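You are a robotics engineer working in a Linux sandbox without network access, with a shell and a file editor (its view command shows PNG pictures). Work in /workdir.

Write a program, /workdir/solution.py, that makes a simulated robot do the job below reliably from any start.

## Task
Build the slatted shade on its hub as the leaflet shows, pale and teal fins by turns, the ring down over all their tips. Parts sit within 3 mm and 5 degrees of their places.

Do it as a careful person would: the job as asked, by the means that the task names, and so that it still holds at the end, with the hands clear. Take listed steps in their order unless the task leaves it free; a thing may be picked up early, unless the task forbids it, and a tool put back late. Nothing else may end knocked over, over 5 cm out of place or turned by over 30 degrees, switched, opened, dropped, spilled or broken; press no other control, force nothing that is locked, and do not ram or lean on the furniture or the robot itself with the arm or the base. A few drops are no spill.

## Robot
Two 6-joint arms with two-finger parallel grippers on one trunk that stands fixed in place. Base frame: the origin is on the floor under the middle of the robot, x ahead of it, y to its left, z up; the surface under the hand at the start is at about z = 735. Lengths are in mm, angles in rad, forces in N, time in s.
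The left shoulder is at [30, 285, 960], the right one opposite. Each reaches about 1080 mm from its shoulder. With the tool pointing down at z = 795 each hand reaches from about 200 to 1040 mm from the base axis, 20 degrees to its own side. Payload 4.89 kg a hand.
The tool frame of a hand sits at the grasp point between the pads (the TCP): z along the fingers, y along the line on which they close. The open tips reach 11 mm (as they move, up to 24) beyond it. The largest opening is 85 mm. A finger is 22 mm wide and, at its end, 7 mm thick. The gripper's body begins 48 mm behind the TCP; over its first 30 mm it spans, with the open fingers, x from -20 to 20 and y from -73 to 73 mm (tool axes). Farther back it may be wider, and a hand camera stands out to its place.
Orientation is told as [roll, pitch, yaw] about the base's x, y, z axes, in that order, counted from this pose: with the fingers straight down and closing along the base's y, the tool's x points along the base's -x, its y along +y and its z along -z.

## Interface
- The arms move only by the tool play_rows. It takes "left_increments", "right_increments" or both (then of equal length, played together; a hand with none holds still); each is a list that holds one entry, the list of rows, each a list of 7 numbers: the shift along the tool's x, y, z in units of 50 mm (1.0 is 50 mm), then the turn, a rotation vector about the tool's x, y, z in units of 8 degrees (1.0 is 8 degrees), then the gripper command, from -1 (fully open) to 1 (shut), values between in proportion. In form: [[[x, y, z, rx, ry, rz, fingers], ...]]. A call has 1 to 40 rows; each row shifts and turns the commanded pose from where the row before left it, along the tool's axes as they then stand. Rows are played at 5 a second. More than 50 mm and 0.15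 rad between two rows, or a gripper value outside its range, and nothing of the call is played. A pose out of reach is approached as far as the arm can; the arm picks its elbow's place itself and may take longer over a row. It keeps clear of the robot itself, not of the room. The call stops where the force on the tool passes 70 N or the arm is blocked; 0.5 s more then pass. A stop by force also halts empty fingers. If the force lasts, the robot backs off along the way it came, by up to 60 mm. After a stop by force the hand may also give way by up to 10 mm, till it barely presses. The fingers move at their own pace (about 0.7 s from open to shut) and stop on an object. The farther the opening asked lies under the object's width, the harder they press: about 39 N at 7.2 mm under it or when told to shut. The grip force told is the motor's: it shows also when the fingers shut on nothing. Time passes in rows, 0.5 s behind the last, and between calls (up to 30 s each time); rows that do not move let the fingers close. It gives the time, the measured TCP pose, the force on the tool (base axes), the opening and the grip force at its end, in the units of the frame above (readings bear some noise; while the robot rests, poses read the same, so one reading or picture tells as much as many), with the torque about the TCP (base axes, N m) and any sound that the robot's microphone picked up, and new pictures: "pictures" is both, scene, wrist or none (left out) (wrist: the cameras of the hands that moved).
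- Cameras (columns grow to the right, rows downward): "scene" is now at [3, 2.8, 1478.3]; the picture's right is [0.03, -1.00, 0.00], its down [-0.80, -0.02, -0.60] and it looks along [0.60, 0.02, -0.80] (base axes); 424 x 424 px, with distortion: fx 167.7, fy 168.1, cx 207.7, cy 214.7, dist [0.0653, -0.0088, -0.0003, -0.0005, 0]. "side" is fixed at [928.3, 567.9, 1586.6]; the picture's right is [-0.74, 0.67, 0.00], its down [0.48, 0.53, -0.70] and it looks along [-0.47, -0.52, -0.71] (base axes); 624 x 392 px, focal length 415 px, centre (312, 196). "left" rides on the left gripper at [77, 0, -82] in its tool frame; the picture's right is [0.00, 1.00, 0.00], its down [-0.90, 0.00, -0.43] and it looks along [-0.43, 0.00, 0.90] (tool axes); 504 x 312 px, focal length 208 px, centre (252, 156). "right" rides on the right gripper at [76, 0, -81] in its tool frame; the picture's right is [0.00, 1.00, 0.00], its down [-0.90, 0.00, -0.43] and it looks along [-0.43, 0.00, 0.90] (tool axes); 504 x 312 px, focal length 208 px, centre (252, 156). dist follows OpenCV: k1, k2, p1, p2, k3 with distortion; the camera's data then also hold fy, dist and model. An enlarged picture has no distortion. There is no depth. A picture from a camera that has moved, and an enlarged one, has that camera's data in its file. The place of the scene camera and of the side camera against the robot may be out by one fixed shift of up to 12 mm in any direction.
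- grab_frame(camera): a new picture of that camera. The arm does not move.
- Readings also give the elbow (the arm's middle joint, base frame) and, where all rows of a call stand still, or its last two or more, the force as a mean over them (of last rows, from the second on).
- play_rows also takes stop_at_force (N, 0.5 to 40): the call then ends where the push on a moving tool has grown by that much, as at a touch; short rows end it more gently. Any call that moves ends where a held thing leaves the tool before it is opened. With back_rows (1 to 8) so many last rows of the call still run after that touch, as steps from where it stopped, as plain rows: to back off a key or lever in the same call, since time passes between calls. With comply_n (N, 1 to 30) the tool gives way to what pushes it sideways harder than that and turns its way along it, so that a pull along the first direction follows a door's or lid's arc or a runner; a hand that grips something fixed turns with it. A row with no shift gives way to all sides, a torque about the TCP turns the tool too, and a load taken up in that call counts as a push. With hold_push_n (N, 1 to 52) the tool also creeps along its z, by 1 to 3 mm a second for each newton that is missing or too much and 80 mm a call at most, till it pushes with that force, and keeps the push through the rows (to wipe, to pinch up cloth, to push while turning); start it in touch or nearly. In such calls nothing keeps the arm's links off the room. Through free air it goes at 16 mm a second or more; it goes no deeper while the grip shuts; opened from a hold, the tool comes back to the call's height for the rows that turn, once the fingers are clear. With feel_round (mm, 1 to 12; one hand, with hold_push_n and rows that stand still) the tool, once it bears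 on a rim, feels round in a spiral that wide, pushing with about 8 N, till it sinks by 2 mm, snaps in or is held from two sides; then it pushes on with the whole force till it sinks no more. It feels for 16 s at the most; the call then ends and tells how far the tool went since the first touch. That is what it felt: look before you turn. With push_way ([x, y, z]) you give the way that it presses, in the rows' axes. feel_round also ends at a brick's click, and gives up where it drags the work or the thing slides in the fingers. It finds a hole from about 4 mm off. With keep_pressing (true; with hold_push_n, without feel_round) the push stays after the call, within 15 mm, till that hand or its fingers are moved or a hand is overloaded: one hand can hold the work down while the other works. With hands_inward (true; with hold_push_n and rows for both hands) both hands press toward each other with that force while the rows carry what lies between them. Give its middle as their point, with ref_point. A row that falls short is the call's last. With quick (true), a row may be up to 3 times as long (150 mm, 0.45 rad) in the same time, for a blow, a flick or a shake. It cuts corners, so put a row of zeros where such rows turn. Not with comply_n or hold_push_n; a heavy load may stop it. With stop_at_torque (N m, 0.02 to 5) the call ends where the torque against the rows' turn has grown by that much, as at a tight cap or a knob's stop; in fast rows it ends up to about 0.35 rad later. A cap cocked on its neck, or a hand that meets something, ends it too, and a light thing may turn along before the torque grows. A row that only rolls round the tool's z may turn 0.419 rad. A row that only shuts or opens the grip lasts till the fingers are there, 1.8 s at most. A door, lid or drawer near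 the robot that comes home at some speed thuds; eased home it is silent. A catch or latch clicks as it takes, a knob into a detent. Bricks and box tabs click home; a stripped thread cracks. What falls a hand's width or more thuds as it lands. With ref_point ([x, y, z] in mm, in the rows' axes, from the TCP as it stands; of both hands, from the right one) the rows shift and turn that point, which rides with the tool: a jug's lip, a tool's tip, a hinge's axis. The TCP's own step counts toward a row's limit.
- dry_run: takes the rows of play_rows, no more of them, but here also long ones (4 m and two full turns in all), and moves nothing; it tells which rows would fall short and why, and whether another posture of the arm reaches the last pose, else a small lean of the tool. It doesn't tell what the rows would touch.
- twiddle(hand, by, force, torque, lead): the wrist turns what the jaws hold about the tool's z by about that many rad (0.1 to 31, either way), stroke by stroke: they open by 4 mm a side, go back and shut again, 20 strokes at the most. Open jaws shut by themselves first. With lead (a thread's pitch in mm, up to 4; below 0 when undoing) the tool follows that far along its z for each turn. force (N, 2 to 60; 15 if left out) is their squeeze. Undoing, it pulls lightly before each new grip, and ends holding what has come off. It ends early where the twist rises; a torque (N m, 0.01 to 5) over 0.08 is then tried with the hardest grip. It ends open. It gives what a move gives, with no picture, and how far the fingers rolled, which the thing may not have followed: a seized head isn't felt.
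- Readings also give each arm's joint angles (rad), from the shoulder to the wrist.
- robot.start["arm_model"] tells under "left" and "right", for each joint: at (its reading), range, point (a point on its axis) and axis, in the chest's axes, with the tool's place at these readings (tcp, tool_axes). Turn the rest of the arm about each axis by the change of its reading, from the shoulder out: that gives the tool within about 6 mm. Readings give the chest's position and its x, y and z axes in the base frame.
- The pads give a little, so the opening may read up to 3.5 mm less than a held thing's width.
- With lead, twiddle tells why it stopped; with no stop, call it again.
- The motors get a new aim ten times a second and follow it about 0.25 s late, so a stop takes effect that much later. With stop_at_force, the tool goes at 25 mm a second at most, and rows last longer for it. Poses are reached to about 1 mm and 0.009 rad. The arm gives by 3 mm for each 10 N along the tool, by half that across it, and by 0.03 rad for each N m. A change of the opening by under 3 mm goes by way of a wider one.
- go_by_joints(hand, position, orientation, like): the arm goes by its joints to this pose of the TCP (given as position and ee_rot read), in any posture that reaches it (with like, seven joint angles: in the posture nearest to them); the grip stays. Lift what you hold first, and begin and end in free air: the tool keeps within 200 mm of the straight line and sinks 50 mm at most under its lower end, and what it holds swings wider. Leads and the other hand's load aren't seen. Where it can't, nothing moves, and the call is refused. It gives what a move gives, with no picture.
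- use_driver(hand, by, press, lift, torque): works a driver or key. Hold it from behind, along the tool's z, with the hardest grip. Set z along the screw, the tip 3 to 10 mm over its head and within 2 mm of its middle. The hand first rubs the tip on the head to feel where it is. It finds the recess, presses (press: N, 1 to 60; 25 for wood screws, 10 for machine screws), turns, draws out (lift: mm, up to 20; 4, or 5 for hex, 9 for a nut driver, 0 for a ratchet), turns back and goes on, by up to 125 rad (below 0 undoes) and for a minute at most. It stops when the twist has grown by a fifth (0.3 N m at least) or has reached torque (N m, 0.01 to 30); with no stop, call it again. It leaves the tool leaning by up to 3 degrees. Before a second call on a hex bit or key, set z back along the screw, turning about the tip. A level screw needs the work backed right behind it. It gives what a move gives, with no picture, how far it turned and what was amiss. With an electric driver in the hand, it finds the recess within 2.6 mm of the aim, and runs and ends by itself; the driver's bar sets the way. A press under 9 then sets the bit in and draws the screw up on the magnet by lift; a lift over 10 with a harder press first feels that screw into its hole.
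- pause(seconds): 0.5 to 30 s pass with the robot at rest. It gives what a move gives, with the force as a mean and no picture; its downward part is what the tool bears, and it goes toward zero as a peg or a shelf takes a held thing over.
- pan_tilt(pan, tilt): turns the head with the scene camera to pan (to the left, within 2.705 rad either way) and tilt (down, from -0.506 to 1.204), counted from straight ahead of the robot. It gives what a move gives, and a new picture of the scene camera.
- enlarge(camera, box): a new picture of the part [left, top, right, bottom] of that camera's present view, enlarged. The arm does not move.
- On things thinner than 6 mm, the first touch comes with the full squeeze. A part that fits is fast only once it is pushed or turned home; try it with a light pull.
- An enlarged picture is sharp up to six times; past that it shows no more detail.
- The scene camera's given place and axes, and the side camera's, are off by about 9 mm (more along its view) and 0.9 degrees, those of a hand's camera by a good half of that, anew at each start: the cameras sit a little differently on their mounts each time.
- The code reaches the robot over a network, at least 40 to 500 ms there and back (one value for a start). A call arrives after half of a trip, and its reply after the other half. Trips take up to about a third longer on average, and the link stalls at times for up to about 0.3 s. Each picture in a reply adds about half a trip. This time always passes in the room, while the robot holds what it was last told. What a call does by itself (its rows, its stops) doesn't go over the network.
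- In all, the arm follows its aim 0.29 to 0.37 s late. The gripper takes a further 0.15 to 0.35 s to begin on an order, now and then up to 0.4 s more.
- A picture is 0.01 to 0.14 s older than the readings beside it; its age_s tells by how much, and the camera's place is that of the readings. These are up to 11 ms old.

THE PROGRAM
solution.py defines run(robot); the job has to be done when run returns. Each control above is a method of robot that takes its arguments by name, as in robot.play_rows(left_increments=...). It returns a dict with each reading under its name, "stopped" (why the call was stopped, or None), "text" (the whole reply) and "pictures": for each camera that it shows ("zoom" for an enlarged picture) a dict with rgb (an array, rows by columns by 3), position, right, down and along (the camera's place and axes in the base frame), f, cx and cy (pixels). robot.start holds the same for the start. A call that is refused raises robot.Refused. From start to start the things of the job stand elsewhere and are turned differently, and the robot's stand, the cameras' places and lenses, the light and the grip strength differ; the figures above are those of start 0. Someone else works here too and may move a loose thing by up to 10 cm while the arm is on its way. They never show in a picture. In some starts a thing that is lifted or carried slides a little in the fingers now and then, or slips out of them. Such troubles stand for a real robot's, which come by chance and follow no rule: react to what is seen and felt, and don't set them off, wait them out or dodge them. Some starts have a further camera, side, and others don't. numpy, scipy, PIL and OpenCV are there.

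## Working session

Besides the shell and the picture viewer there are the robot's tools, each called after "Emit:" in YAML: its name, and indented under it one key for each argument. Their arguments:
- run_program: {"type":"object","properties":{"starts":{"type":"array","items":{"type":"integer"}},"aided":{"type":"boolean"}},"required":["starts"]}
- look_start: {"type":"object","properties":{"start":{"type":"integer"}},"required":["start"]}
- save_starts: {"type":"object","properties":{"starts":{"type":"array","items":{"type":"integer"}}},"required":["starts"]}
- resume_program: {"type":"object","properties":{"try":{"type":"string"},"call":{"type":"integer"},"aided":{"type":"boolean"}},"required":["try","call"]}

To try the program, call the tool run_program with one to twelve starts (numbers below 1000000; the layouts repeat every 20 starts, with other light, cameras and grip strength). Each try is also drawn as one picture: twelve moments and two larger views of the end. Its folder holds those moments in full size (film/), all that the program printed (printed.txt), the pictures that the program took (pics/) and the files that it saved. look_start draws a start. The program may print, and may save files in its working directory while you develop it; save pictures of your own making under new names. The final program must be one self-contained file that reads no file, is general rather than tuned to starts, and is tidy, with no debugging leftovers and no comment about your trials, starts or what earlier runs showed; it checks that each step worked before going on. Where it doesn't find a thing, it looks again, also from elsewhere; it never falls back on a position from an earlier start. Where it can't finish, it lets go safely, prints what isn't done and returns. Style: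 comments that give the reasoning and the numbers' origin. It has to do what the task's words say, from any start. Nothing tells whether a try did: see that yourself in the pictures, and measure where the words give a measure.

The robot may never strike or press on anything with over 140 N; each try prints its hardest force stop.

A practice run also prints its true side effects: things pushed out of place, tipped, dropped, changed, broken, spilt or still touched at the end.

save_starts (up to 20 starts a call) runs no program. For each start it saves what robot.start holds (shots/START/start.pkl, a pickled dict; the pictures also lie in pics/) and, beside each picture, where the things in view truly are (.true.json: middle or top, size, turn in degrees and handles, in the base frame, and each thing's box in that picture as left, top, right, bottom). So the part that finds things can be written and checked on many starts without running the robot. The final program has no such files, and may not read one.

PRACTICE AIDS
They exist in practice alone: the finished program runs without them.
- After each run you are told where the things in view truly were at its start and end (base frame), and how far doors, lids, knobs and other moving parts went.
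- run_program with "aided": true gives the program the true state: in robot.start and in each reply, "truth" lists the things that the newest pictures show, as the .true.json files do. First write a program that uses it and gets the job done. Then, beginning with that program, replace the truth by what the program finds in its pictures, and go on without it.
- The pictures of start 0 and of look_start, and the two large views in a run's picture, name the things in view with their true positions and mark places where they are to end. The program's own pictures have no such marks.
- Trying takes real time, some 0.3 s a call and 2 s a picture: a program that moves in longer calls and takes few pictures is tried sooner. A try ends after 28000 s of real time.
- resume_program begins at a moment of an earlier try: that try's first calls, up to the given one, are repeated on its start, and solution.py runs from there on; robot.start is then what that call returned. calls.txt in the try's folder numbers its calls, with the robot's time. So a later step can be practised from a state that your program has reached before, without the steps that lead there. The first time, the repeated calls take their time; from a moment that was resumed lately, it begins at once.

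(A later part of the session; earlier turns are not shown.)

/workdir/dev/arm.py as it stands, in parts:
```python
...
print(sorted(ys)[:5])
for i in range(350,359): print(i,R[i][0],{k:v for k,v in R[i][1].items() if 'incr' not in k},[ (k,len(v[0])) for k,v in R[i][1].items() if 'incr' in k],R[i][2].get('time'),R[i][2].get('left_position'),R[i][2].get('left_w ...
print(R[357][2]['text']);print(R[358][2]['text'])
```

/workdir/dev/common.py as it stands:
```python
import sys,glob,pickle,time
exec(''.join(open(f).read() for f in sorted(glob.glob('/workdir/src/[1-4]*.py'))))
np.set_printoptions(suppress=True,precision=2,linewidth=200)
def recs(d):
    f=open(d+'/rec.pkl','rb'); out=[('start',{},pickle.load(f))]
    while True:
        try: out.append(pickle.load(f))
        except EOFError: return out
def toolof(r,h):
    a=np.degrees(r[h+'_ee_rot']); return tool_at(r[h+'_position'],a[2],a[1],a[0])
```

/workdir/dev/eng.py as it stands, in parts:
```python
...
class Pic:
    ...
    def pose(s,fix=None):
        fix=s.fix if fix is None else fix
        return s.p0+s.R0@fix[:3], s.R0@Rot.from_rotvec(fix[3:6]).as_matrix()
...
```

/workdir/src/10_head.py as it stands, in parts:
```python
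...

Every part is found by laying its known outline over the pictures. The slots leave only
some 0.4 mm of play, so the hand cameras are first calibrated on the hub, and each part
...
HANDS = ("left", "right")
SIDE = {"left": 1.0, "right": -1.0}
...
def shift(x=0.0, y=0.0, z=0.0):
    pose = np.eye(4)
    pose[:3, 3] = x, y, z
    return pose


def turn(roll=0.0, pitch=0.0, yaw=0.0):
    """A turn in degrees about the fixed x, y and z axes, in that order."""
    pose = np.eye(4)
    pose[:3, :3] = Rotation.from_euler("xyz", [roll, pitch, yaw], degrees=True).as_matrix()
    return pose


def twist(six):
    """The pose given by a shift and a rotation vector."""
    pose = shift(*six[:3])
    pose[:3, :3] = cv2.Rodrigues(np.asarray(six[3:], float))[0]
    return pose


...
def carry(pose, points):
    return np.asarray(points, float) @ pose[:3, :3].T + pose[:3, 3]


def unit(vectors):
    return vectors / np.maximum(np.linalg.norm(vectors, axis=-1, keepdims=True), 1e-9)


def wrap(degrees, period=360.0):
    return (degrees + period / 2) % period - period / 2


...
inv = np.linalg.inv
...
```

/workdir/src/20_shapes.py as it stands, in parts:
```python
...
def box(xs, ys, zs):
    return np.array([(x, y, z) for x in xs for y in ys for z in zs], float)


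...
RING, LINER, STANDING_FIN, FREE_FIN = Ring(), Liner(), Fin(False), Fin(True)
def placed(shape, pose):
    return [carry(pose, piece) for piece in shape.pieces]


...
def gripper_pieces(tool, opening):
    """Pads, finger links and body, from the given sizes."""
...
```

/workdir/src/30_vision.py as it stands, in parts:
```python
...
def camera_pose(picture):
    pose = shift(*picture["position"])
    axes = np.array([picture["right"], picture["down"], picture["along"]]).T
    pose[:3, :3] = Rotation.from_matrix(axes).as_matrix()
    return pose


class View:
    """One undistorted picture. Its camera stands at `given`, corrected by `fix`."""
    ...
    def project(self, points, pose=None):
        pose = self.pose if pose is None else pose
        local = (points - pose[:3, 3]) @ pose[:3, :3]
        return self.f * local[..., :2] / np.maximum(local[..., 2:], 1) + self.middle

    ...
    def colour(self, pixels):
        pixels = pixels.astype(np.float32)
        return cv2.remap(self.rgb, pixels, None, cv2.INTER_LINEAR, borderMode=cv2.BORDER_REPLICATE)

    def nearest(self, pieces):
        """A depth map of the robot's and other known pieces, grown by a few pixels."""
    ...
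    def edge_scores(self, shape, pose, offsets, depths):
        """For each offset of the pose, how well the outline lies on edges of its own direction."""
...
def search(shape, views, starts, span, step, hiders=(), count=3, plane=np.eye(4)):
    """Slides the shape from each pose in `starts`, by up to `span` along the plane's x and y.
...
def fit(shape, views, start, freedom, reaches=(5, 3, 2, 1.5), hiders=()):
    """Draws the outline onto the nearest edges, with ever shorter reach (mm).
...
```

Emit:
run_program:
  starts: [2,3,5,8,9,17]

```text
start 2: the program ran to its end; ended at 693 s after 323 calls; force stops 0; side effects: none; picture: runs/010_start2/film.png
truly, at the start (base frame, mm): slotted oak hub middle [577.0, 2.0, 750.0], turned -88.0 degrees; pale fin middle [513.0, 401.0, 821.0], turned 0.0 degrees; teal fin middle [513.0, 337.0, 821.0], turned 0.0 degrees; pale fin middle [513.0, 209.0, 821.0], turned 0.0 degrees; teal fin middle [513.0, 273.0, 821.0], turned 0.0 degrees; pale fin middle [513.0, -287.0, 821.0], turned 0.0 degrees; teal fin middle [513.0, -159.0, 821.0], turned 0.0 degrees; pale fin middle [513.0, -223.0, 821.0], turned 0.0 degrees; teal fin middle [513.0, -351.0, 821.0], turned 0.0 degrees; linen liner middle [692.0, 263.0, 796.0], turned -56.0 degrees; slotted oak ring middle [646.0, -255.0, 760.0], turned -90.0 degrees; liner board middle [586.0, 305.0, 747.0], turned -90.0 degrees; ring board middle [586.0, -255.0, 747.0], turned -90.0 degrees; slatted shade leaflet middle [948.0, 56.0, 868.0], turned -92.0 degrees
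truly, at the end (base frame, mm): slotted oak hub middle [577.0, 2.0, 750.0], turned -88.0 degrees; pale fin middle [579.0, -66.0, 819.0], turned -88.0 degrees; teal fin middle [626.0, -44.0, 819.0], turned -43.0 degrees; pale fin middle [510.0, -1.0, 819.0], turned -178.0 degrees; teal fin middle [531.0, -48.0, 819.0], turned -133.0 degrees; pale fin middle [574.0, 69.0, 819.0], turned 92.0 degrees; teal fin middle [622.0, 51.0, 819.0], turned 47.0 degrees; pale fin middle [644.0, 4.0, 819.0], turned 2.0 degrees; teal fin middle [528.0, 47.0, 819.0], turned 137.0 degrees; linen liner middle [577.0, 1.0, 809.0], turned -56.0 degrees; slotted oak ring middle [577.0, 2.0, 886.0], turned -133.0 degrees; liner board middle [586.0, 305.0, 747.0], turned -90.0 degrees

start 3: the program ran to its end; ended at 817 s after 334 calls; force stops 0; side effects: none; picture: runs/010_start3/film.png
truly, at the start (base frame, mm): slotted oak hub middle [587.0, 7.0, 750.0], turned -89.0 degrees; pale fin middle [513.0, 401.0, 821.0], turned 0.0 degrees; teal fin middle [513.0, 337.0, 821.0], turned 0.0 degrees; pale fin middle [513.0, 209.0, 821.0], turned 0.0 degrees; teal fin middle [513.0, 273.0, 821.0], turned 0.0 degrees; pale fin middle [511.0, -286.0, 821.0], turned 0.0 degrees; teal fin middle [512.0, -158.0, 821.0], turned 0.0 degrees; pale fin middle [511.0, -222.0, 821.0], turned 0.0 degrees; teal fin middle [511.0, -350.0, 821.0], turned 0.0 degrees; linen liner middle [700.0, 237.0, 796.0], turned -44.0 degrees; slotted oak ring middle [644.0, -254.0, 760.0], turned -90.0 degrees; ring board middle [584.0, -254.0, 747.0], turned -90.0 degrees; liner board middle [586.0, 305.0, 747.0], turned -90.0 degrees
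truly, at the end (base frame, mm): slotted oak hub middle [587.0, 7.0, 750.0], turned -89.0 degrees; pale fin middle [588.0, -60.0, 819.0], turned -89.0 degrees; teal fin middle [635.0, -40.0, 819.0], turned -45.0 degrees; pale fin middle [520.0, 6.0, 819.0], turned -179.0 degrees; teal fin middle [540.0, -41.0, 819.0], turned -134.0 degrees; pale fin middle [587.0, 74.0, 819.0], turned 90.0 degrees; teal fin middle [634.0, 55.0, 819.0], turned 45.0 degrees; pale fin middle [654.0, 7.0, 819.0], turned 1.0 degrees; teal fin middle [539.0, 54.0, 819.0], turned 136.0 degrees; linen liner middle [588.0, 7.0, 809.0], turned -44.0 degrees; slotted oak ring middle [587.0, 7.0, 886.0], turned -135.0 degrees; liner board middle [586.0, 305.0, 747.0], turned -90.0 degrees

start 5: the program ran to its end; ended at 13 s after 6 calls; force stops 0; side effects: none; picture: runs/010_start5/film.png
truly, at the start (base frame, mm): slotted oak hub middle [674.0, -66.0, 750.0], turned -90.0 degrees; pale fin middle [563.0, 351.0, 821.0], turned 0.0 degrees; teal fin middle [563.0, 287.0, 821.0], turned 0.0 degrees; pale fin middle [563.0, 159.0, 821.0], turned 0.0 degrees; teal fin middle [563.0, 223.0, 821.0], turned 0.0 degrees; pale fin middle [563.0, -337.0, 821.0], turned 0.0 degrees; teal fin middle [563.0, -209.0, 821.0], turned 0.0 degrees; pale fin middle [563.0, -273.0, 821.0], turned 0.0 degrees; teal fin middle [563.0, -401.0, 821.0], turned 0.0 degrees; linen liner middle [750.0, 234.0, 796.0], turned 168.0 degrees; slotted oak ring middle [696.0, -305.0, 760.0], turned -90.0 degrees; ring board middle [636.0, -305.0, 747.0], turned -90.0 degrees; liner board middle [636.0, 255.0, 747.0], turned -90.0 degrees; slatted shade leaflet middle [962.0, 49.0, 868.0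], turned -86.0 degrees
truly, at the end (base frame, mm): slotted oak hub middle [674.0, -66.0, 750.0], turned -90.0 degrees; pale fin middle [563.0, 351.0, 821.0], turned 0.0 degrees; teal fin middle [563.0, 287.0, 821.0], turned 0.0 degrees; pale fin middle [563.0, 159.0, 821.0], turned 0.0 degrees; teal fin middle [563.0, 223.0, 821.0], turned 0.0 degrees; pale fin middle [563.0, -337.0, 821.0], turned 0.0 degrees; teal fin middle [563.0, -209.0, 821.0], turned 0.0 degrees; pale fin middle [563.0, -273.0, 821.0], turned 0.0 degrees; teal fin middle [563.0, -401.0, 821.0], turned 0.0 degrees; linen liner middle [750.0, 234.0, 796.0], turned 168.0 degrees; slotted oak ring middle [696.0, -305.0, 760.0], turned -90.0 degrees; slatted shade leaflet middle [962.0, 49.0, 868.0], turned -86.0 degrees; ring board middle [636.0, -305.0, 747.0], turned -90.0 degrees; liner board middle [636.0, 255.0, 747.0], turned -90.0 degrees
EXC

start 8: the program ran to its end; ended at 14 s after 6 calls; force stops 0; side effects: none; picture: runs/010_start8/film.png
truly, at the start (base frame, mm): slotted oak hub middle [697.0, -51.0, 750.0], turned 2.0 degrees; pale fin middle [613.0, 351.0, 821.0], turned 0.0 degrees; teal fin middle [613.0, 287.0, 821.0], turned 0.0 degrees; pale fin middle [613.0, 159.0, 821.0], turned 0.0 degrees; teal fin middle [613.0, 223.0, 821.0], turned 0.0 degrees; pale fin middle [613.0, -337.0, 821.0], turned 0.0 degrees; teal fin middle [613.0, -209.0, 821.0], turned 0.0 degrees; pale fin middle [613.0, -273.0, 821.0], turned 0.0 degrees; teal fin middle [613.0, -401.0, 821.0], turned 0.0 degrees; linen liner middle [553.0, 72.0, 787.0], turned -108.0 degrees; slotted oak ring middle [746.0, -305.0, 760.0], turned -90.0 degrees; ring board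 middle [686.0, -305.0, 747.0], turned -90.0 degrees; liner board middle [686.0, 255.0, 747.0], turned -90.0 degrees
truly, at the end (base frame, mm): slotted oak hub middle [697.0, -51.0, 750.0], turned 2.0 degrees; pale fin middle [613.0, 351.0, 821.0], turned 0.0 degrees; teal fin middle [613.0, 287.0, 821.0], turned 0.0 degrees; pale fin middle [613.0, 159.0, 821.0], turned 0.0 degrees; teal fin middle [613.0, 223.0, 821.0], turned 0.0 degrees; pale fin middle [613.0, -337.0, 821.0], turned 0.0 degrees; teal fin middle [613.0, -209.0, 821.0], turned 0.0 degrees; pale fin middle [613.0, -273.0, 821.0], turned 0.0 degrees; teal fin middle [613.0, -401.0, 821.0], turned 0.0 degrees; linen liner middle [553.0, 72.0, 787.0], turned -108.0 degrees; slotted oak ring middle [746.0, -305.0, 760.0], turned -90.0 degrees; ring board middle [686.0, -305.0, 747.0], turned -90.0 degrees; liner board middle [686.0, 255.0, 747.0], turned -90.0 degrees; slatted shade leaflet middle [1038.0, 77.0, 868.0], turned -100.0 degrees
EXC

start 9: the program ran to its end; ended at 14 s after 6 calls; force stops 0; side effects: none; picture: runs/010_start9/film.png
truly, at the start (base frame, mm): slotted oak hub middle [726.0, 23.0, 750.0], turned -96.0 degrees; pale fin middle [663.0, 401.0, 821.0], turned 0.0 degrees; teal fin middle [663.0, 337.0, 821.0], turned 0.0 degrees; pale fin middle [663.0, 209.0, 821.0], turned 0.0 degrees; teal fin middle [663.0, 273.0, 821.0], turned 0.0 degrees; pale fin middle [642.0, -288.0, 821.0], turned -2.0 degrees; teal fin middle [646.0, -160.0, 821.0], turned -2.0 degrees; pale fin middle [644.0, -224.0, 821.0], turned -2.0 degrees; teal fin middle [640.0, -352.0, 821.0], turned -2.0 degrees; linen liner middle [861.0, 341.0, 796.0], turned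 96.0 degrees; slotted oak ring middle [776.0, -260.0, 760.0], turned -92.0 degrees; liner board middle [736.0, 305.0, 747.0], turned -90.0 degrees; ring board middle [716.0, -258.0, 747.0], turned -92.0 degrees
truly, at the end (base frame, mm): slotted oak hub middle [726.0, 23.0, 750.0], turned -96.0 degrees; pale fin middle [663.0, 401.0, 821.0], turned 0.0 degrees; teal fin middle [663.0, 337.0, 821.0], turned 0.0 degrees; pale fin middle [663.0, 209.0, 821.0], turned 0.0 degrees; teal fin middle [663.0, 273.0, 821.0], turned 0.0 degrees; pale fin middle [642.0, -288.0, 821.0], turned -2.0 degrees; teal fin middle [646.0, -160.0, 821.0], turned -2.0 degrees; pale fin middle [644.0, -224.0, 821.0], turned -2.0 degrees; teal fin middle [640.0, -352.0, 821.0], turned -2.0 degrees; linen liner middle [861.0, 341.0, 796.0], turned 96.0 degrees; slotted oak ring middle [776.0, -260.0, 760.0], turned -92.0 degrees; liner board middle [736.0, 305.0, 747.0], turned -90.0 degrees; ring board middle [716.0, -258.0, 747.0], turned -92.0 degrees; slatted shade leaflet middle [1112.0, 136.0, 868.0], turned -90.0 degrees
EXC

start 17: the program ran to its end; ended at 725 s after 312 calls; force stops 0; side effects: none; picture: runs/010_start17/film.png
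truly, at the start (base frame, mm): slotted oak hub middle [613.0, -7.0, 750.0], turned -90.0 degrees; pale fin middle [513.0, 401.0, 821.0], turned 0.0 degrees; teal fin middle [513.0, 337.0, 821.0], turned 0.0 degrees; pale fin middle [513.0, 209.0, 821.0], turned 0.0 degrees; teal fin middle [513.0, 273.0, 821.0], turned 0.0 degrees; pale fin middle [511.0, -288.0, 821.0], turned 0.0 degrees; teal fin middle [510.0, -160.0, 821.0], turned 0.0 degrees; pale fin middle [511.0, -224.0, 821.0], turned 0.0 degrees; teal fin middle [512.0, -352.0, 821.0], turned 0.0 degrees; linen liner middle [475.0, 110.0, 787.0], turned -86.0 degrees; slotted oak ring middle [644.0, -255.0, 760.0], turned -90.0 degrees; liner board middle [586.0, 305.0, 747.0], turned -90.0 degrees; ring board middle [584.0, -255.0, 747.0], turned -90.0 degrees; slatted shade leaflet middle [969.0, 108.0, 868.0], turned -70.0 degrees
truly, at the end (base frame, mm): slotted oak hub middle [613.0, -7.0, 750.0], turned -90.0 degrees; pale fin middle [681.0, -8.0, 819.0], turned -1.0 degrees; teal fin middle [660.0, -55.0, 819.0], turned -46.0 degrees; pale fin middle [613.0, -74.0, 819.0], turned -90.0 degrees; teal fin middle [566.0, -55.0, 819.0], turned -135.0 degrees; pale fin middle [547.0, -7.0, 819.0], turned 180.0 degrees; teal fin middle [661.0, 40.0, 819.0], turned 45.0 degrees; pale fin middle [614.0, 59.0, 819.0], turned 89.0 degrees; teal fin middle [566.0, 40.0, 819.0], turned 134.0 degrees; linen liner middle [614.0, -8.0, 809.0], turned -115.0 degrees; slotted oak ring middle [614.0, -7.0, 886.0], turned -45.0 degrees; liner board middle [586.0, 305.0, 747.0], turned -90.0 degrees
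```

```bash
cd /workdir; for s in 5 8 9; do echo == $s; grep -v "^  \|File" runs/010_start$s/log.txt | cut -c1-250; done; for s in 2 3 17; do echo == $s; grep -v "stopped\|^colour\|^guesses\|^rack\|^gripped\|^lift\|^release\|^hub\|== fin" runs/010_start$s/log.txt | cut -c1-150; done
```

```text
== 5
guesses Hub [(array([683., -74., 757.]), 1, 0.77), (array([851.,  51., 757.]), 7, 0.22), (array([ 772., -145.,  757.]), 12, 0.19), (array([834., 207., 757.]), 7, 0.13)]
Traceback (most recent call last):
<run_path>.Trouble: the left hand fell 33 mm short

real time 13.525928258895874 cpu 1.641332065
== 8
guesses Hub [(array([691., -39., 757.]), 4, 0.63), (array([797., -35., 757.]), 1, 0.25), (array([604.,  27., 757.]), 11, 0.21), (array([680.,  70., 757.]), 7, 0.2)]
Traceback (most recent call last):
<run_path>.Trouble: the left hand fell 17 mm short

real time 14.068589210510254 cpu 1.701070208
== 9
guesses Hub [(array([718.,  32., 757.]), 40, 0.9), (array([ 779., -250.,  757.]), -1, 0.27), (array([847., 161., 757.]), 34, 0.17), (array([898., 248., 757.]), 31, 0.13)]
Traceback (most recent call last):
<run_path>.Trouble: the left hand fell 11 mm short

real time 14.092806100845337 cpu 1.621582373
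== 2
[0.19 0.11 0.16 0.11 0.14 0.17 0.13 0.1 ]
calibrated left [5.37 1.27 6.5 ] [-0.15 -0.24 -0.07] [576.71   1.33 757.15] 2.2499311070911605 worst 0.18745652235708993
[0.16 0.16 0.18 0.08 0.13 0.13 0.11 0.08]
calibrated right [ 0.28 -2.2  -2.72] [ 0.35 -0.19  0.09] [576.68   1.6  757.08] 2.069026926882036 worst 0.17725908912812882
== liner call 46
liner [691.59 263.2  796.53] 0.17910199526299792 0.6649484536082474
liner grip [-0.09  0.15 -0.  ] 25
liner last look (np.float64(0.12101732862988747), np.float64(0.27369718153231043)) 0.7127659574468085
inspect left [ -0.91   0.   -21.81] [ 0.    0.09 -0.  ] 0.79 w 58.2
  over [ 0.28 -0.27 14.01] down [-0.22 -0.47  0.11] 0.12 F [ 0.2 -0.2  0.1]
fin last look [-0.07 -0.1   0.  ] 0.45
fin last look [ 0.33 -0.23  0.  ] 0.49
inspect left [-0.97 -0.   -0.27] [0.   0.48 0.  ] 0.89 w 5.9
  over [ 0.31  0.38 18.04] down [0.21 0.08 0.14] 0.36 F [0.  0.3 1.4]
fin stands [-1.85 -1.93  4.9 ] [0.05 0.01 0.04] 0.89
fin last look [-2.14  0.28  0.  ] 0.65
inspect left [2.45 0.   1.71] [-0.    0.54 -0.  ] 0.88 w 6.1
  over [ 0.11  0.34 17.72] down [ 0.76 -0.47  0.62] 0.07 F [ 0.1 -1.1  0.6]
fin stands [-0.87 -0.74  2.43] [ 0.47 -0.27  0.53] 0.54
fin last look [-0.22 -0.25  0.  ] 0.66
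inspect right [0.01 0.   1.23] [-0.    0.47  0.  ] 0.88 w 5.6
  over [ 0.82  0.47 18.23] down [0.22 0.77 1.03] 0.37 F [-0.2 -0.1  1. ]
fin stands [-1.17  1.94  5.09] [-0.37 -0.   -1.3 ] 0.71
fin last look [-0.1 -0.1  0. ] 0.74
inspect right [-0.21  0.   -0.33] [ 0.   -0.18  0.  ] 0.89 w 6.0
  over [-0.8  -0.64 19.11] down [0.1  0.16 0.31] 0.34 F [-0.8 -0.1  1.6]
fin stands [-0.04  0.94  2.51] [ 0.05 -0.27 -0.44] 0.68
fin last look [-0.7   0.64  0.  ] 0.78
inspect left [ 0.22  0.   -0.04] [-0.    0.14  0.  ] 1.0 w 5.9
  over [ 0.4   0.08 18.76] down [ 0.67 -0.04  0.26] 0.45 F [0.2 0.2 1.3]
fin stands [-1.65 -2.89  6.61] [ 0.45 -0.41  2.08] 0.54
fin last look [-0.56  0.67  0.  ] 0.72
inspect left [ 0.16  0.   -0.66] [ 0.   -0.07 -0.  ] 0.9 w 5.9
  over [-0.21 -0.25 19.16] down [0.14 0.36 0.45] 0.21 F [-0.4 -0.1  1.2]
fin stands [ 1.08  2.53 -5.51] [ 1.27 -0.81  0.19] 0.49
fin last look [-0.23  0.04  0.  ] 0.82
inspect right [ 0.79 -0.    0.02] [-0.    0.05 -0.  ] 1.0 w 6.0
  over [-0.32  0.06 20.32] down [-0.2   0.61  0.53] 0.17 F [-0.8 -0.6  0.7]
fin stands [ 0.17 -0.22  0.15] [-0.38 -0.17 -1.18] 0.61
fin last look [ 0.02 -0.21  0.  ] 0.91
inspect right [ 1.    0.   -0.98] [-0.    0.01  0.  ] 1.0 w 6.0
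  over [-0.37 -0.31 18.84] down [-0.2   0.67  0.34] 0.31 F [-0.2 -0.4  0.5]
fin stands [-0.11  0.59  0.03] [ 0.21 -0.12 -0.94] 0.77
== ring call 289
ring [ 646.13 -255.03  764.08] -0.023572544702016345 1.0
ring last look (np.float64(0.3812833778380744), np.float64(0.05461893545514925)) 0.9905660377358491
crown [576.54   1.63 757.08] 2.187875261601791 0.5823170731707317
ring in hand [-0.4   0.58 -0.79] [-0.4   0.2  -0.46] 0.8901734104046243
  over [ 0.28 -0.24 17.  ] down [0.99 0.26 0.9 ] 0.39 F [ 0.  -1.   0.6]
ring on [ 0.21 -0.08  1.  ] [0.05 0.36 0.22] 0.746031746031746
ring on [0.33 0.03 1.02] [-0.09  0.3   0.13] 0.7222222222222222
real time 752.2311596870422 cpu 18.215863911
== 3
[0.26 0.11 0.18 0.08 0.11 0.18 0.09 0.07]
calibrated left [5.62 4.67 3.73] [-0.18 -0.34  0.06] [587.03   6.83 756.09] 0.6108629028049781 worst 0.2602330388980805
[0.11 0.15 0.11 0.11 0.08 0.18 0.1  0.09]
calibrated right [-3.   -7.64 -0.74] [-0.09 -0.18  0.11] [587.18   6.63 756.44] 0.5966881195048451 worst 0.1754296929956191
== liner call 46
liner [700.14 237.26 796.28] 0.2156861934013632 0.7731958762886598
liner grip [-0.04  0.21 -0.  ] 25
liner last look (np.float64(0.2723382990471094), np.float64(0.16414699735867821)) 0.7340425531914894
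inspect left [-0.3  -0.01 -1.85] [ 0.    0.16 -0.  ] 0.78 w 58.6
  over [ 0.27  0.12 13.01] down [0.47 0.12 0.51] 0.26 F [0.5 0.3 0.2]
fin last look [-0.7   0.17  0.  ] 0.49
inspect left [-0.51  0.    1.46] [0.   0.41 0.  ] 0.81 w 5.9
  over [ 0.28 -0.03 18.  ] down [ 0.12 -0.33  1.01] 0.49 F [0.5 0.9 1.1]
fin stands [-1.21 -1.79  4.78] [ 0.11 -0.03  0.46] 0.88
fin last look [-2.34  0.28  0.  ] 0.71
inspect left [2.53 0.01 1.78] [-0.    0.09 -0.  ] 0.95 w 6.3
  over [-0.17  0.23 16.74] down [-0.04 -0.16  0.84] 0.23 F [-0.4 -0.2  1.2]
fin stands [ 3.35 -3.51 -0.99] [-1.67 -1.51  4.8 ] 0.46
fin last look [-1.21 -0.39  0.  ] 0.8
inspect right [-1.82  0.   -1.25] [-0.    1.84  0.  ] 0.81 w 5.8
  over [ 0.17  0.31 19.67] down [0.37 0.41 3.27] 0.4 F [-0.2 -1.3  1.4]
fin stands [-0.72 -2.53 -7.47] [-1.27  1.13  0.21] 0.55
fin last look [-0.41  0.3   0.  ] 0.76
inspect right [ 2.1  -0.    1.05] [ 0.  -0.4  0. ] 0.91 w 6.1
  over [ 0.09 -0.27 17.62] down [ 0.43 -0.07  0.82] 0.31 F [ 0.5 -0.8  0.1]
fin stands [-0.09 -0.09  1.36] [ 0.03 -0.59 -0.17] 0.6
fin last look [-0.31 -0.05  0.  ] 0.77
inspect left [-0.74 -0.   -0.28] [-0.    0.26 -0.  ] 0.81 w 6.1
  over [ 0.86  0.09 20.46] down [ 0.86 -0.36  0.95] 0.46 F [0.2 0.2 0.3]
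fin stands [-1.42 -1.65  7.51] [ 1.12 -0.54  0.74] 0.49
fin last look [0.19 0.34 0.  ] 0.62
inspect left [ 0.2   0.   -0.43] [0.   0.08 0.  ] 0.81 w 5.8
  over [ 0.41 -0.56 18.44] down [-0.06 -0.24 16.84] 0.26 F [ 0.  -0.7  0.7]
LOWER miss
  over [ 0.01  0.14 16.94] down [ 0.28 -0.03 16.83] 0.16 F [0.4 0.2 0. ]
LOWER miss
inspect left [-2.73 -0.   -2.49] [-0.    1.33  0.  ] 0.9 w 5.8
  over [-0.22  0.33 16.91] down [-0.04  0.41  1.61] 0.23 F [ 0.2 -0.3  1.6]
fin stands [-0.86 -0.79  3.  ] [ 0.6  -0.53  0.98] 0.54
fin last look [-0.39  0.15  0.  ] 0.83
inspect right [ -0.09   0.05 -12.21] [-0.    0.76  0.  ] 1.0 w 6.1
LOWER early [-5.75  0.99 19.91]
inspect right [-4.13  0.02 -5.8 ] [ 0.    2.39 -0.  ] 1.0 w 6.1
  over [ 0.15  0.01 17.34] down [0.65 0.01 0.94] 0.15 F [ 1.1 -0.2  0.7]
fin stands [-1.05  0.86  3.4 ] [-0.16 -0.24 -1.55] 0.54
fin last look [-0.42 -0.46  0.  ] 0.89
inspect right [-0.34 -0.    0.66] [ 0.    0.15 -0.  ] 0.98 w 6.2
  over [ 0.39  0.02 18.4 ] down [-0.23 -0.56  1.52] 0.16 F [-0.4 -0.1  0.6]
fin stands [ 0.01 -0.3  -0.54] [ 0.09 -0.34 -0.57] 0.7
== ring call 307
ring [ 643.74 -254.48  763.44] -0.19653274663680717 1.0
ring last look (np.float64(0.2171685072389407), np.float64(0.03661274439355258)) 0.9363636363636364
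crown [586.89   7.02 756.44] 0.5389890554264487 0.5813609467455622
ring in hand [-0.36  0.17 -1.07] [-0.16 -0.07 -0.53] 0.8977272727272727
  over [ 0.1   0.1  16.11] down [-0.33  0.27  0.51] 0.19 F [0.1 0.  0.9]
ring on [-0.05 -0.1   0.5 ] [0.36 0.14 0.05] 0.753968253968254
ring on [0.17 0.25 0.54] [0.35 0.46 0.3 ] 0.6587301587301587
real time 905.8303718566895 cpu 18.153572539
== 17
[0.18 0.24 0.13 0.12 0.13 0.11 0.1  0.11]
calibrated left [ 1.34 -2.29  6.85] [0.17 0.41 0.05] [613.37  -7.47 756.91] -0.2858838188452829 worst 0.2427971387201448
[0.22 0.1  0.11 0.07 0.09 0.09 0.08 0.1 ]
calibrated right [ 2.06  4.4  -1.05] [ 0.42 -0.08 -0.67] [613.28  -7.4  757.32] -0.3586301001813097 worst 0.21599072098934932
== liner call 46
liner [475.35 109.52 787.63] 0.2520178009554544 0.8505154639175257
liner grip [ 0.2   0.15 30.  ] 25
liner last look (np.float64(0.11413280231849457), np.float64(0.4400464568213154)) 0.9263157894736842
inspect left [-0.23  0.   -0.14] [0.   0.13 0.  ] 0.78 w 58.9
  over [ 0.24 -0.07 12.65] down [ 0.44 -0.27  0.05] 0.16 F [-0.5  0.2  0.3]
fin last look [0.15 0.02 0.  ] 0.76
inspect left [-0.27  0.   -0.75] [ 0.   -0.07  0.  ] 0.76 w 6.2
  over [ 0.56  0.35 18.14] down [ 0.56 -0.65  0.14] 0.23 F [-0.4  0.   0.6]
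fin stands [ 3.65 -2.05 -7.03] [-2.54 -1.15  3.78] 0.45
fin last look [-0.   0.5  0. ] 0.78
inspect left [ 1.01 -0.   -1.  ] [ 0.    0.17 -0.  ] 0.81 w 5.9
  over [ 0.39 -0.05 18.18] down [ 0.69 -0.41 -0.22] 0.15 F [-0.2  0.7  1.3]
fin stands [-0.73 -0.81  2.49] [ 0.5  -0.07  0.65] 0.65
fin last look [1.08 0.6  0.  ] 0.73
inspect right [-0.42 -0.   -0.85] [ 0.  -0.2  0. ] 0.91 w 6.1
  over [ 0.05  0.43 20.55] down [ 0.05  0.23 -0.15] 0.22 F [ 0.6 -0.5  1.1]
fin stands [-0.9   1.09  2.77] [ 0.03 -0.   -0.14] 0.75
fin last look [0.32 0.25 0.  ] 0.76
inspect right [ 0.17  0.   -2.12] [ 0.   -0.23  0.  ] 0.88 w 5.9
  over [-0.08  0.32 18.57] down [ 0.34 -0.31  0.09] 0.11 F [-0.4  0.6  0.3]
fin stands [-0.49  0.07  0.93] [ 0.08  0.2  -0.31] 0.72
fin last look [0.21 0.36 0.  ] 0.86
inspect left [0.29 0.   0.33] [ 0.   -0.15  0.  ] 0.77 w 6.0
  over [ 0.15 -0.32 18.2 ] down [-0.25 -0.22  0.6 ] 0.31 F [ 0.1 -0.8  0.7]
fin stands [-1.18 -1.95  3.72] [ 0.45 -0.01  1.24] 0.68
fin last look [0.41 0.08 0.  ] 0.84
inspect left [-0.26 -0.   -1.79] [-0.   -0.12  0.  ] 0.74 w 6.1
  over [ 0.2  -0.3  18.73] down [-0.13 -0.29 -0.28] 0.25 F [0.4 1.4 1.1]
fin stands [ 0.15 -0.81  0.89] [-0.29  0.06  0.52] 0.81
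fin last look [0.51 0.02 0.  ] 0.84
inspect right [-0.75  0.   -0.19] [-0.    0.21  0.  ] 1.0 w 5.9
  over [-0.44 -1.   16.88] down [-0.04 -0.1  -0.42] 0.44 F [-0.2 -0.2  0.9]
fin stands [-0.66  1.93  2.39] [ 0.15  0.06 -1.74] 0.67
fin last look [0.25 0.39 0.  ] 0.82
inspect right [ 0.53  0.   -1.77] [ 0.   -0.09  0.  ] 1.0 w 6.1
  over [-0.11  0.37 18.44] down [-0.22  0.36 -0.67] 0.14 F [-1.2  1.6 -0.4]
fin stands [-0.34  0.98  2.03] [ 0.06  0.1  -0.64] 0.78
== ring call 284
ring [ 644.09 -254.86  764.32] 0.49860055775705053 1.0
ring last look (np.float64(0.27067803200265733), np.float64(0.05068336301733192)) 0.9807692307692307
crown [613.63  -7.49 757.32] -0.3504857412149522 0.5739644970414202
ring in hand [-0.35  1.16  0.37] [-0.18 -0.1   0.3 ] 0.9130434782608695
  over [-0.09 -0.19 16.58] down [0.63 0.51 1.48] 0.4 F [ 0.6 -0.2  1.3]
ring on [ 0.03 -0.03  1.09] [0.37 0.29 0.18] 0.7301587301587301
ring on [-0.1  -0.19  0.82] [0.28 0.04 0.17] 0.6785714285714286
real time 769.6197152137756 cpu 17.701696777
```

View /workdir/runs/010_start17/film.png

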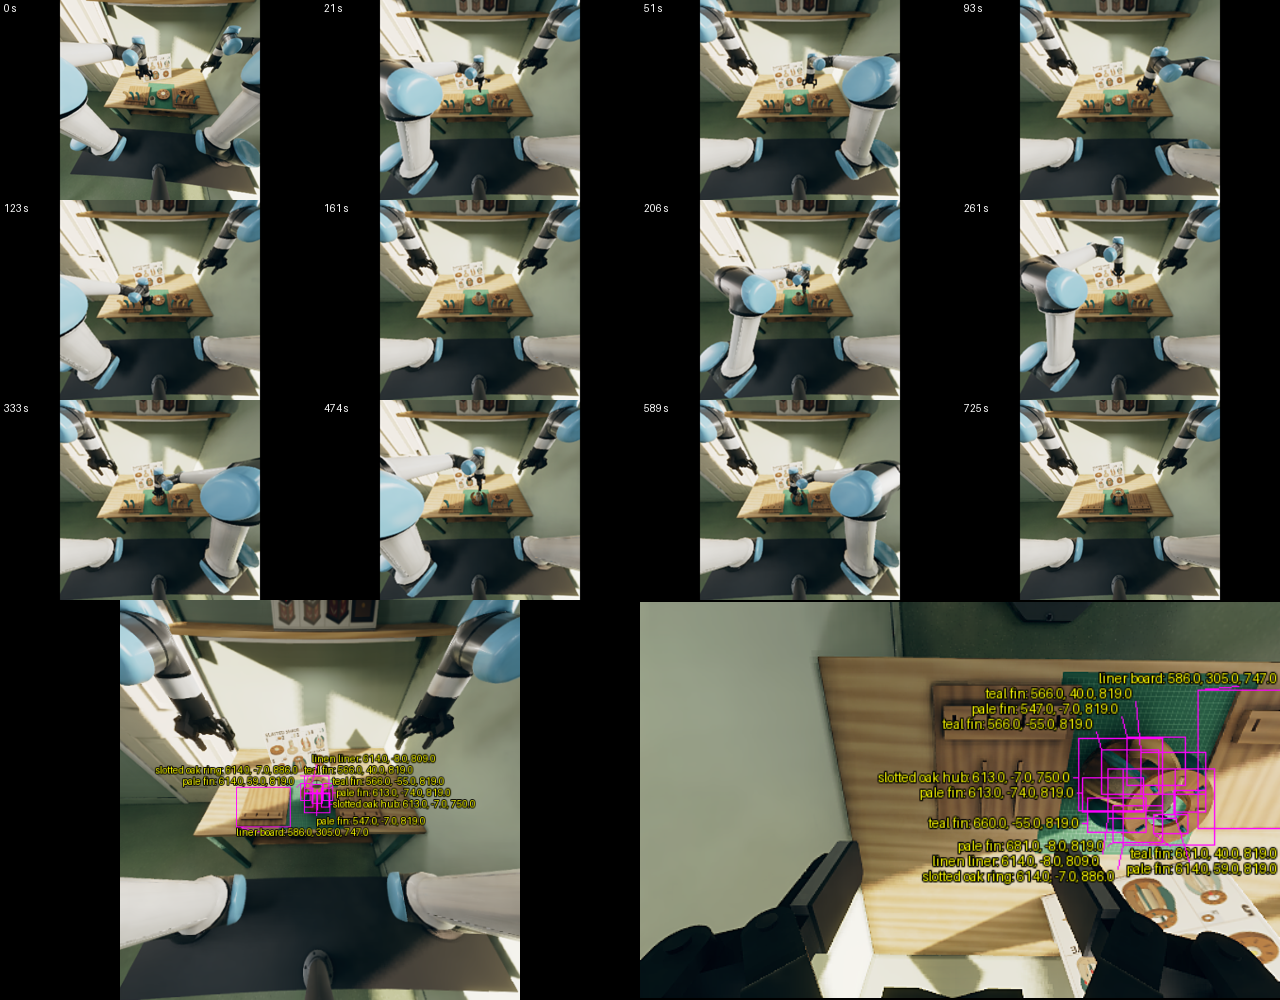

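```bash
cd /workdir/dev; cat > kin.py <<'E'
from common import *
PIV={h:np.array([60,420*SIDE[h],960.]) for h in HANDS}
def kin(hand,pose):
    x,y,z=carry(pose,(0,0,-242))-PIV[hand]
    heading=np.arctan2(y,x)+SIDE[hand]*np.arcsin(133.5/np.hypot(x,y))
    out=np.array([np.cos(heading),np.sin(heading),0]); normal=np.cross((0,0,1),out)
    link=unit(np.cross(pose[:3,2],normal))
    end=out*(out@(x,y,0))+(0,0,z)-100*link
    roll=np.degrees(np.arctan2(link@pose[:3,1],-link@pose[:3,0]))
    return np.degrees(heading),np.linalg.norm(end),roll,end+PIV[hand]
for d in ('010_start3','010_start5','010_start8','010_start9','009_start2'):
    R=recs('/workdir/runs/'+d); err=[]
    for i,(n,k,o) in enumerate(R):
        if 'left_position' not in o: continue
        for h in HANDS:
            hd,L,roll,end=kin(h,toolof(o,h)); q=np.array(o[h+'_joint angles'])
            Lq=np.sqrt(425**2+392**2+2*425*392*np.cos(q[3]))
            err.append([hd+SIDE[h]*np.degrees(q[0]),L-Lq,wrap(roll-np.degrees(q[6])),wrap(roll+np.degrees(q[6])),L,end[1],abs(np.degrees(q[6]))])
    err=np.array(err); print(d,'L',np.abs(err[0::2,:4]).max(0),'R',np.abs(err[1::2,:4]).max(0),err[:,4].max(),err[:,5].min(),err[:,6].max())
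E
python3 kin.py
cat > stand.py <<'E'
from common import *
import re
def views(d):
    R=recs(d); s=R[0][2]; log=open(d+'/log.txt').read()
    fix={h:twist(np.r_[np.array(a.split(),float),np.radians(np.array(b.split(),float))]) for h,a,b in re.findall(r'calibrated (\w+) \[(.*?)\] \[(.*?)\]',log)}
    mount={h:inv(toolof(s,h))@camera_pose(s['pictures'][h]) for h in HANDS}
    V={}; last=s
    for i,(n,k,o) in enumerate(R):
        if 'left_position' in o: last=o
        if n=='enlarge':
            c=k['camera']; p=o['pictures']['zoom']
            pieces=[q for h in HANDS for q in gripper_pieces(toolof(last,h),last[h+'_width'])]
            V[i]=View(p,toolof(last,c)@mount[c],fix[c],pieces) if c in HANDS else View(p,camera_pose(p),np.eye(4),pieces)
            V[i].cam=c
    return V,log
if __name__=='__main__':
  for d in ('010_start2','010_start3','010_start17'):
    V,log=views('/workdir/runs/'+d)
    blocks=re.split(r'== (?=fin|ring)',log)[1:]; built=[]
    for b,nb in zip(blocks,blocks[1:]):
        slot=int(b.split()[4]); call=int(re.search(r'call (\d+)',nb).group(1))
        v=V[max(i for i in V if i<=call)]
        m=re.findall(r'hub \w+ \[(.*?)\] (\S+)',b)[-1]; hub=shift(*np.array(m[0].split(),float))@turn(yaw=float(m[1]))
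        P=lambda s: hub@turn(yaw=45*s)@shift(x=56)
        hid=[p for s in built for p in placed(STANDING_FIN,P(s))]+placed(LINER,hub)
        dep=v.nearest(hid)
        def sc(s): return round(float(v.edge_scores(STANDING_FIN,P(s),box(*[(-.7,0,.7)]*2,[0]),dep).max()),2), round(fit(STANDING_FIN,[v],P(s),(.5,.5,.5,.005,.005,.005),(1.5,),hid)[1],2)
        print(d,slot,sc(slot),'absent',[sc(s%8) for s in (slot-1,slot+1,slot-2,slot+2,slot+.5,slot-.5) if s%8 not in built])
        built.append(slot)
E
python3 stand.py
```

```text
010_start3 L [  0.14   0.75 169.35   0.29] R [  0.16   1.03   0.16 164.49] 738.7280004544909 -467.5476672063835 150.00035076524952
010_start5 L [ 0.12  0.29 43.48  0.18] R [ 0.1   0.43  0.11 14.18] 816.6978175534139 -459.9136945198816 21.7151004354582
010_start8 L [ 0.13  0.42 40.54  0.13] R [ 0.14  0.49  0.13 28.41] 816.5108176692664 -530.9946991644438 20.28270594763114
010_start9 L [ 0.1   0.32 30.82  0.1 ] R [ 0.15  0.43  0.15 14.32] 817.1557287253413 -460.8119836004519 15.412564689019145
009_start2 L [  0.14   0.69 167.58   0.14] R [  0.13   0.5    0.25 154.21] 722.8462510296541 -545.7435355410068 116.0239535139917
010_start2 4 (0.42, 0.8) absent [(-0.01, 0.11), (0.03, 0.12), (0.0, 0.17), (0.02, 0.05), (0.03, 0.22), (0.02, 0.06)]
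010_start2 6 (0.28, 0.55) absent [(0.05, 0.26), (0.04, 0.18), (-0.02, 0.2), (0.01, 0.05), (0.01, 0.02)]
010_start2 2 (0.27, 0.6) absent [(0.01, 0.05), (0.02, 0.14), (-0.0, 0.23), (0.02, 0.11), (0.02, 0.17)]
010_start2 0 (0.3, 0.68) absent [(0.01, 0.1), (-0.01, 0.05), (0.03, 0.14), (-0.01, 0.03)]
010_start2 5 (0.23, 0.51) absent [(0.0, 0.09), (0.01, 0.06), (0.01, 0.09), (0.01, 0.12)]
010_start2 7 (0.3, 0.65) absent [(0.02, 0.1), (-0.0, 0.08), (0.02, 0.17)]
010_start2 3 (0.26, 0.61) absent [(0.01, 0.09), (0.0, 0.05), (0.04, 0.17)]
010_start2 1 (0.33, 0.75) absent [(0.0, 0.07), (0.0, 0.09)]
010_start3 4 (0.43, 0.74) absent [(-0.01, 0.08), (0.05, 0.18), (0.0, 0.14), (0.01, 0.08), (0.02, 0.14), (0.03, 0.08)]
010_start3 6 (0.23, 0.48) absent [(0.01, 0.11), (0.05, 0.16), (0.08, 0.4), (0.0, 0.09), (-0.02, 0.06)]
010_start3 2 (0.26, 0.46) absent [(-0.01, 0.02), (-0.01, 0.05), (0.13, 0.47), (0.02, 0.12), (0.01, 0.05)]
010_start3 0 (0.25, 0.62) absent [(-0.01, 0.05), (-0.02, 0.05), (0.02, 0.11), (0.0, 0.06)]
010_start3 5 (0.25, 0.39) absent [(0.01, 0.09), (0.02, 0.08), (0.02, 0.12), (-0.0, 0.03)]
010_start3 7 (0.25, 0.51) absent [(0.0, 0.08), (0.0, 0.11), (0.0, 0.07)]
010_start3 3 (0.24, 0.47) absent [(0.0, 0.05), (-0.01, 0.02), (0.04, 0.2)]
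010_start3 1 (0.26, 0.72) absent [(0.02, 0.1), (0.01, 0.05)]
010_start17 6 (0.29, 0.52) absent [(-0.02, 0.05), (-0.01, 0.14), (-0.0, 0.05), (0.04, 0.43), (-0.0, 0.06), (0.01, 0.08)]
010_start17 0 (0.31, 0.65) absent [(0.02, 0.11), (0.04, 0.18), (0.04, 0.19), (0.02, 0.14), (0.02, 0.06)]
010_start17 4 (0.37, 0.75) absent [(-0.01, 0.07), (-0.03, 0.09), (0.06, 0.34), (0.05, 0.11), (0.01, 0.08)]
010_start17 2 (0.31, 0.72) absent [(0.04, 0.16), (0.04, 0.09), (0.02, 0.08), (0.01, 0.09)]
010_start17 5 (0.24, 0.5) absent [(0.0, 0.09), (0.0, 0.05), (0.01, 0.12), (0.01, 0.12)]
010_start17 7 (0.33, 0.81) absent [(0.02, 0.11), (0.04, 0.17), (0.01, 0.07)]
010_start17 3 (0.26, 0.66) absent [(0.01, 0.02), (-0.0, 0.1), (-0.0, 0.14)]
010_start17 1 (0.28, 0.78) absent [(0.01, 0.07), (-0.01, 0.05)]
```

```bash
cd /workdir/dev; cat > ortho.py <<'E'
from stand import *
V,log=views('/workdir/runs/010_start17')
last=max(V); 
R=recs('/workdir/runs/010_start17')
print([(i,V[i].cam) for i in V if i>280])
def ortho(v,x0,y0,z,n=340,s=2):
    g=np.stack(np.meshgrid(np.arange(n*s)/s+x0-90,np.arange(n*s)/s+y0-n/2,indexing='ij'),-1)
    P=np.concatenate([g,np.full(g.shape[:2]+(1,),z)],-1)
    im=v.colour(v.project(P))[...,::-1].astype(np.uint8).copy()
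    for k in range(-80,250,20): cv2.line(im,(0,(k+90)*s),(8,(k+90)*s),(0,0,255),1); cv2.putText(im,str(k),(10,(k+90)*s+4),0,.4,(0,0,255))
    for k in range(-160,170,20): cv2.line(im,((k+170)*s,0),((k+170)*s,8),(0,0,255),1); cv2.putText(im,str(k),((k+170)*s-12,20),0,.35,(0,0,255))
    return im
import re
print(re.findall(r'rack right.*',log)[-1])
p=cv2.imread('/workdir/runs/010_start17/film/'+sorted(__import__('os').listdir('/workdir/runs/010_start17/film'))[-1]); print(p.shape)
i=[i for i in V if i>284][2]; print(i)
j=[i for i in V if i>284][3]
a=ortho(V[i],500,-256,756); b=ortho(V[j],500,-256,756)
k=[i for i in V if i<284 and V[i].cam=='right'][-5]
c=ortho(V[k],500,-256,759)
cv2.imwrite('/workdir/pics/a.png',np.hstack([a,c]))
E
python3 ortho.py
```

```text
[(283, 'right'), (285, 'scene'), (286, 'scene'), (288, 'right'), (290, 'right'), (299, 'left'), (302, 'right'), (309, 'right'), (311, 'right')]
rack right [ 499.53 -256.03  759.32] 0.52 0.8
(400, 640, 3)
288
```

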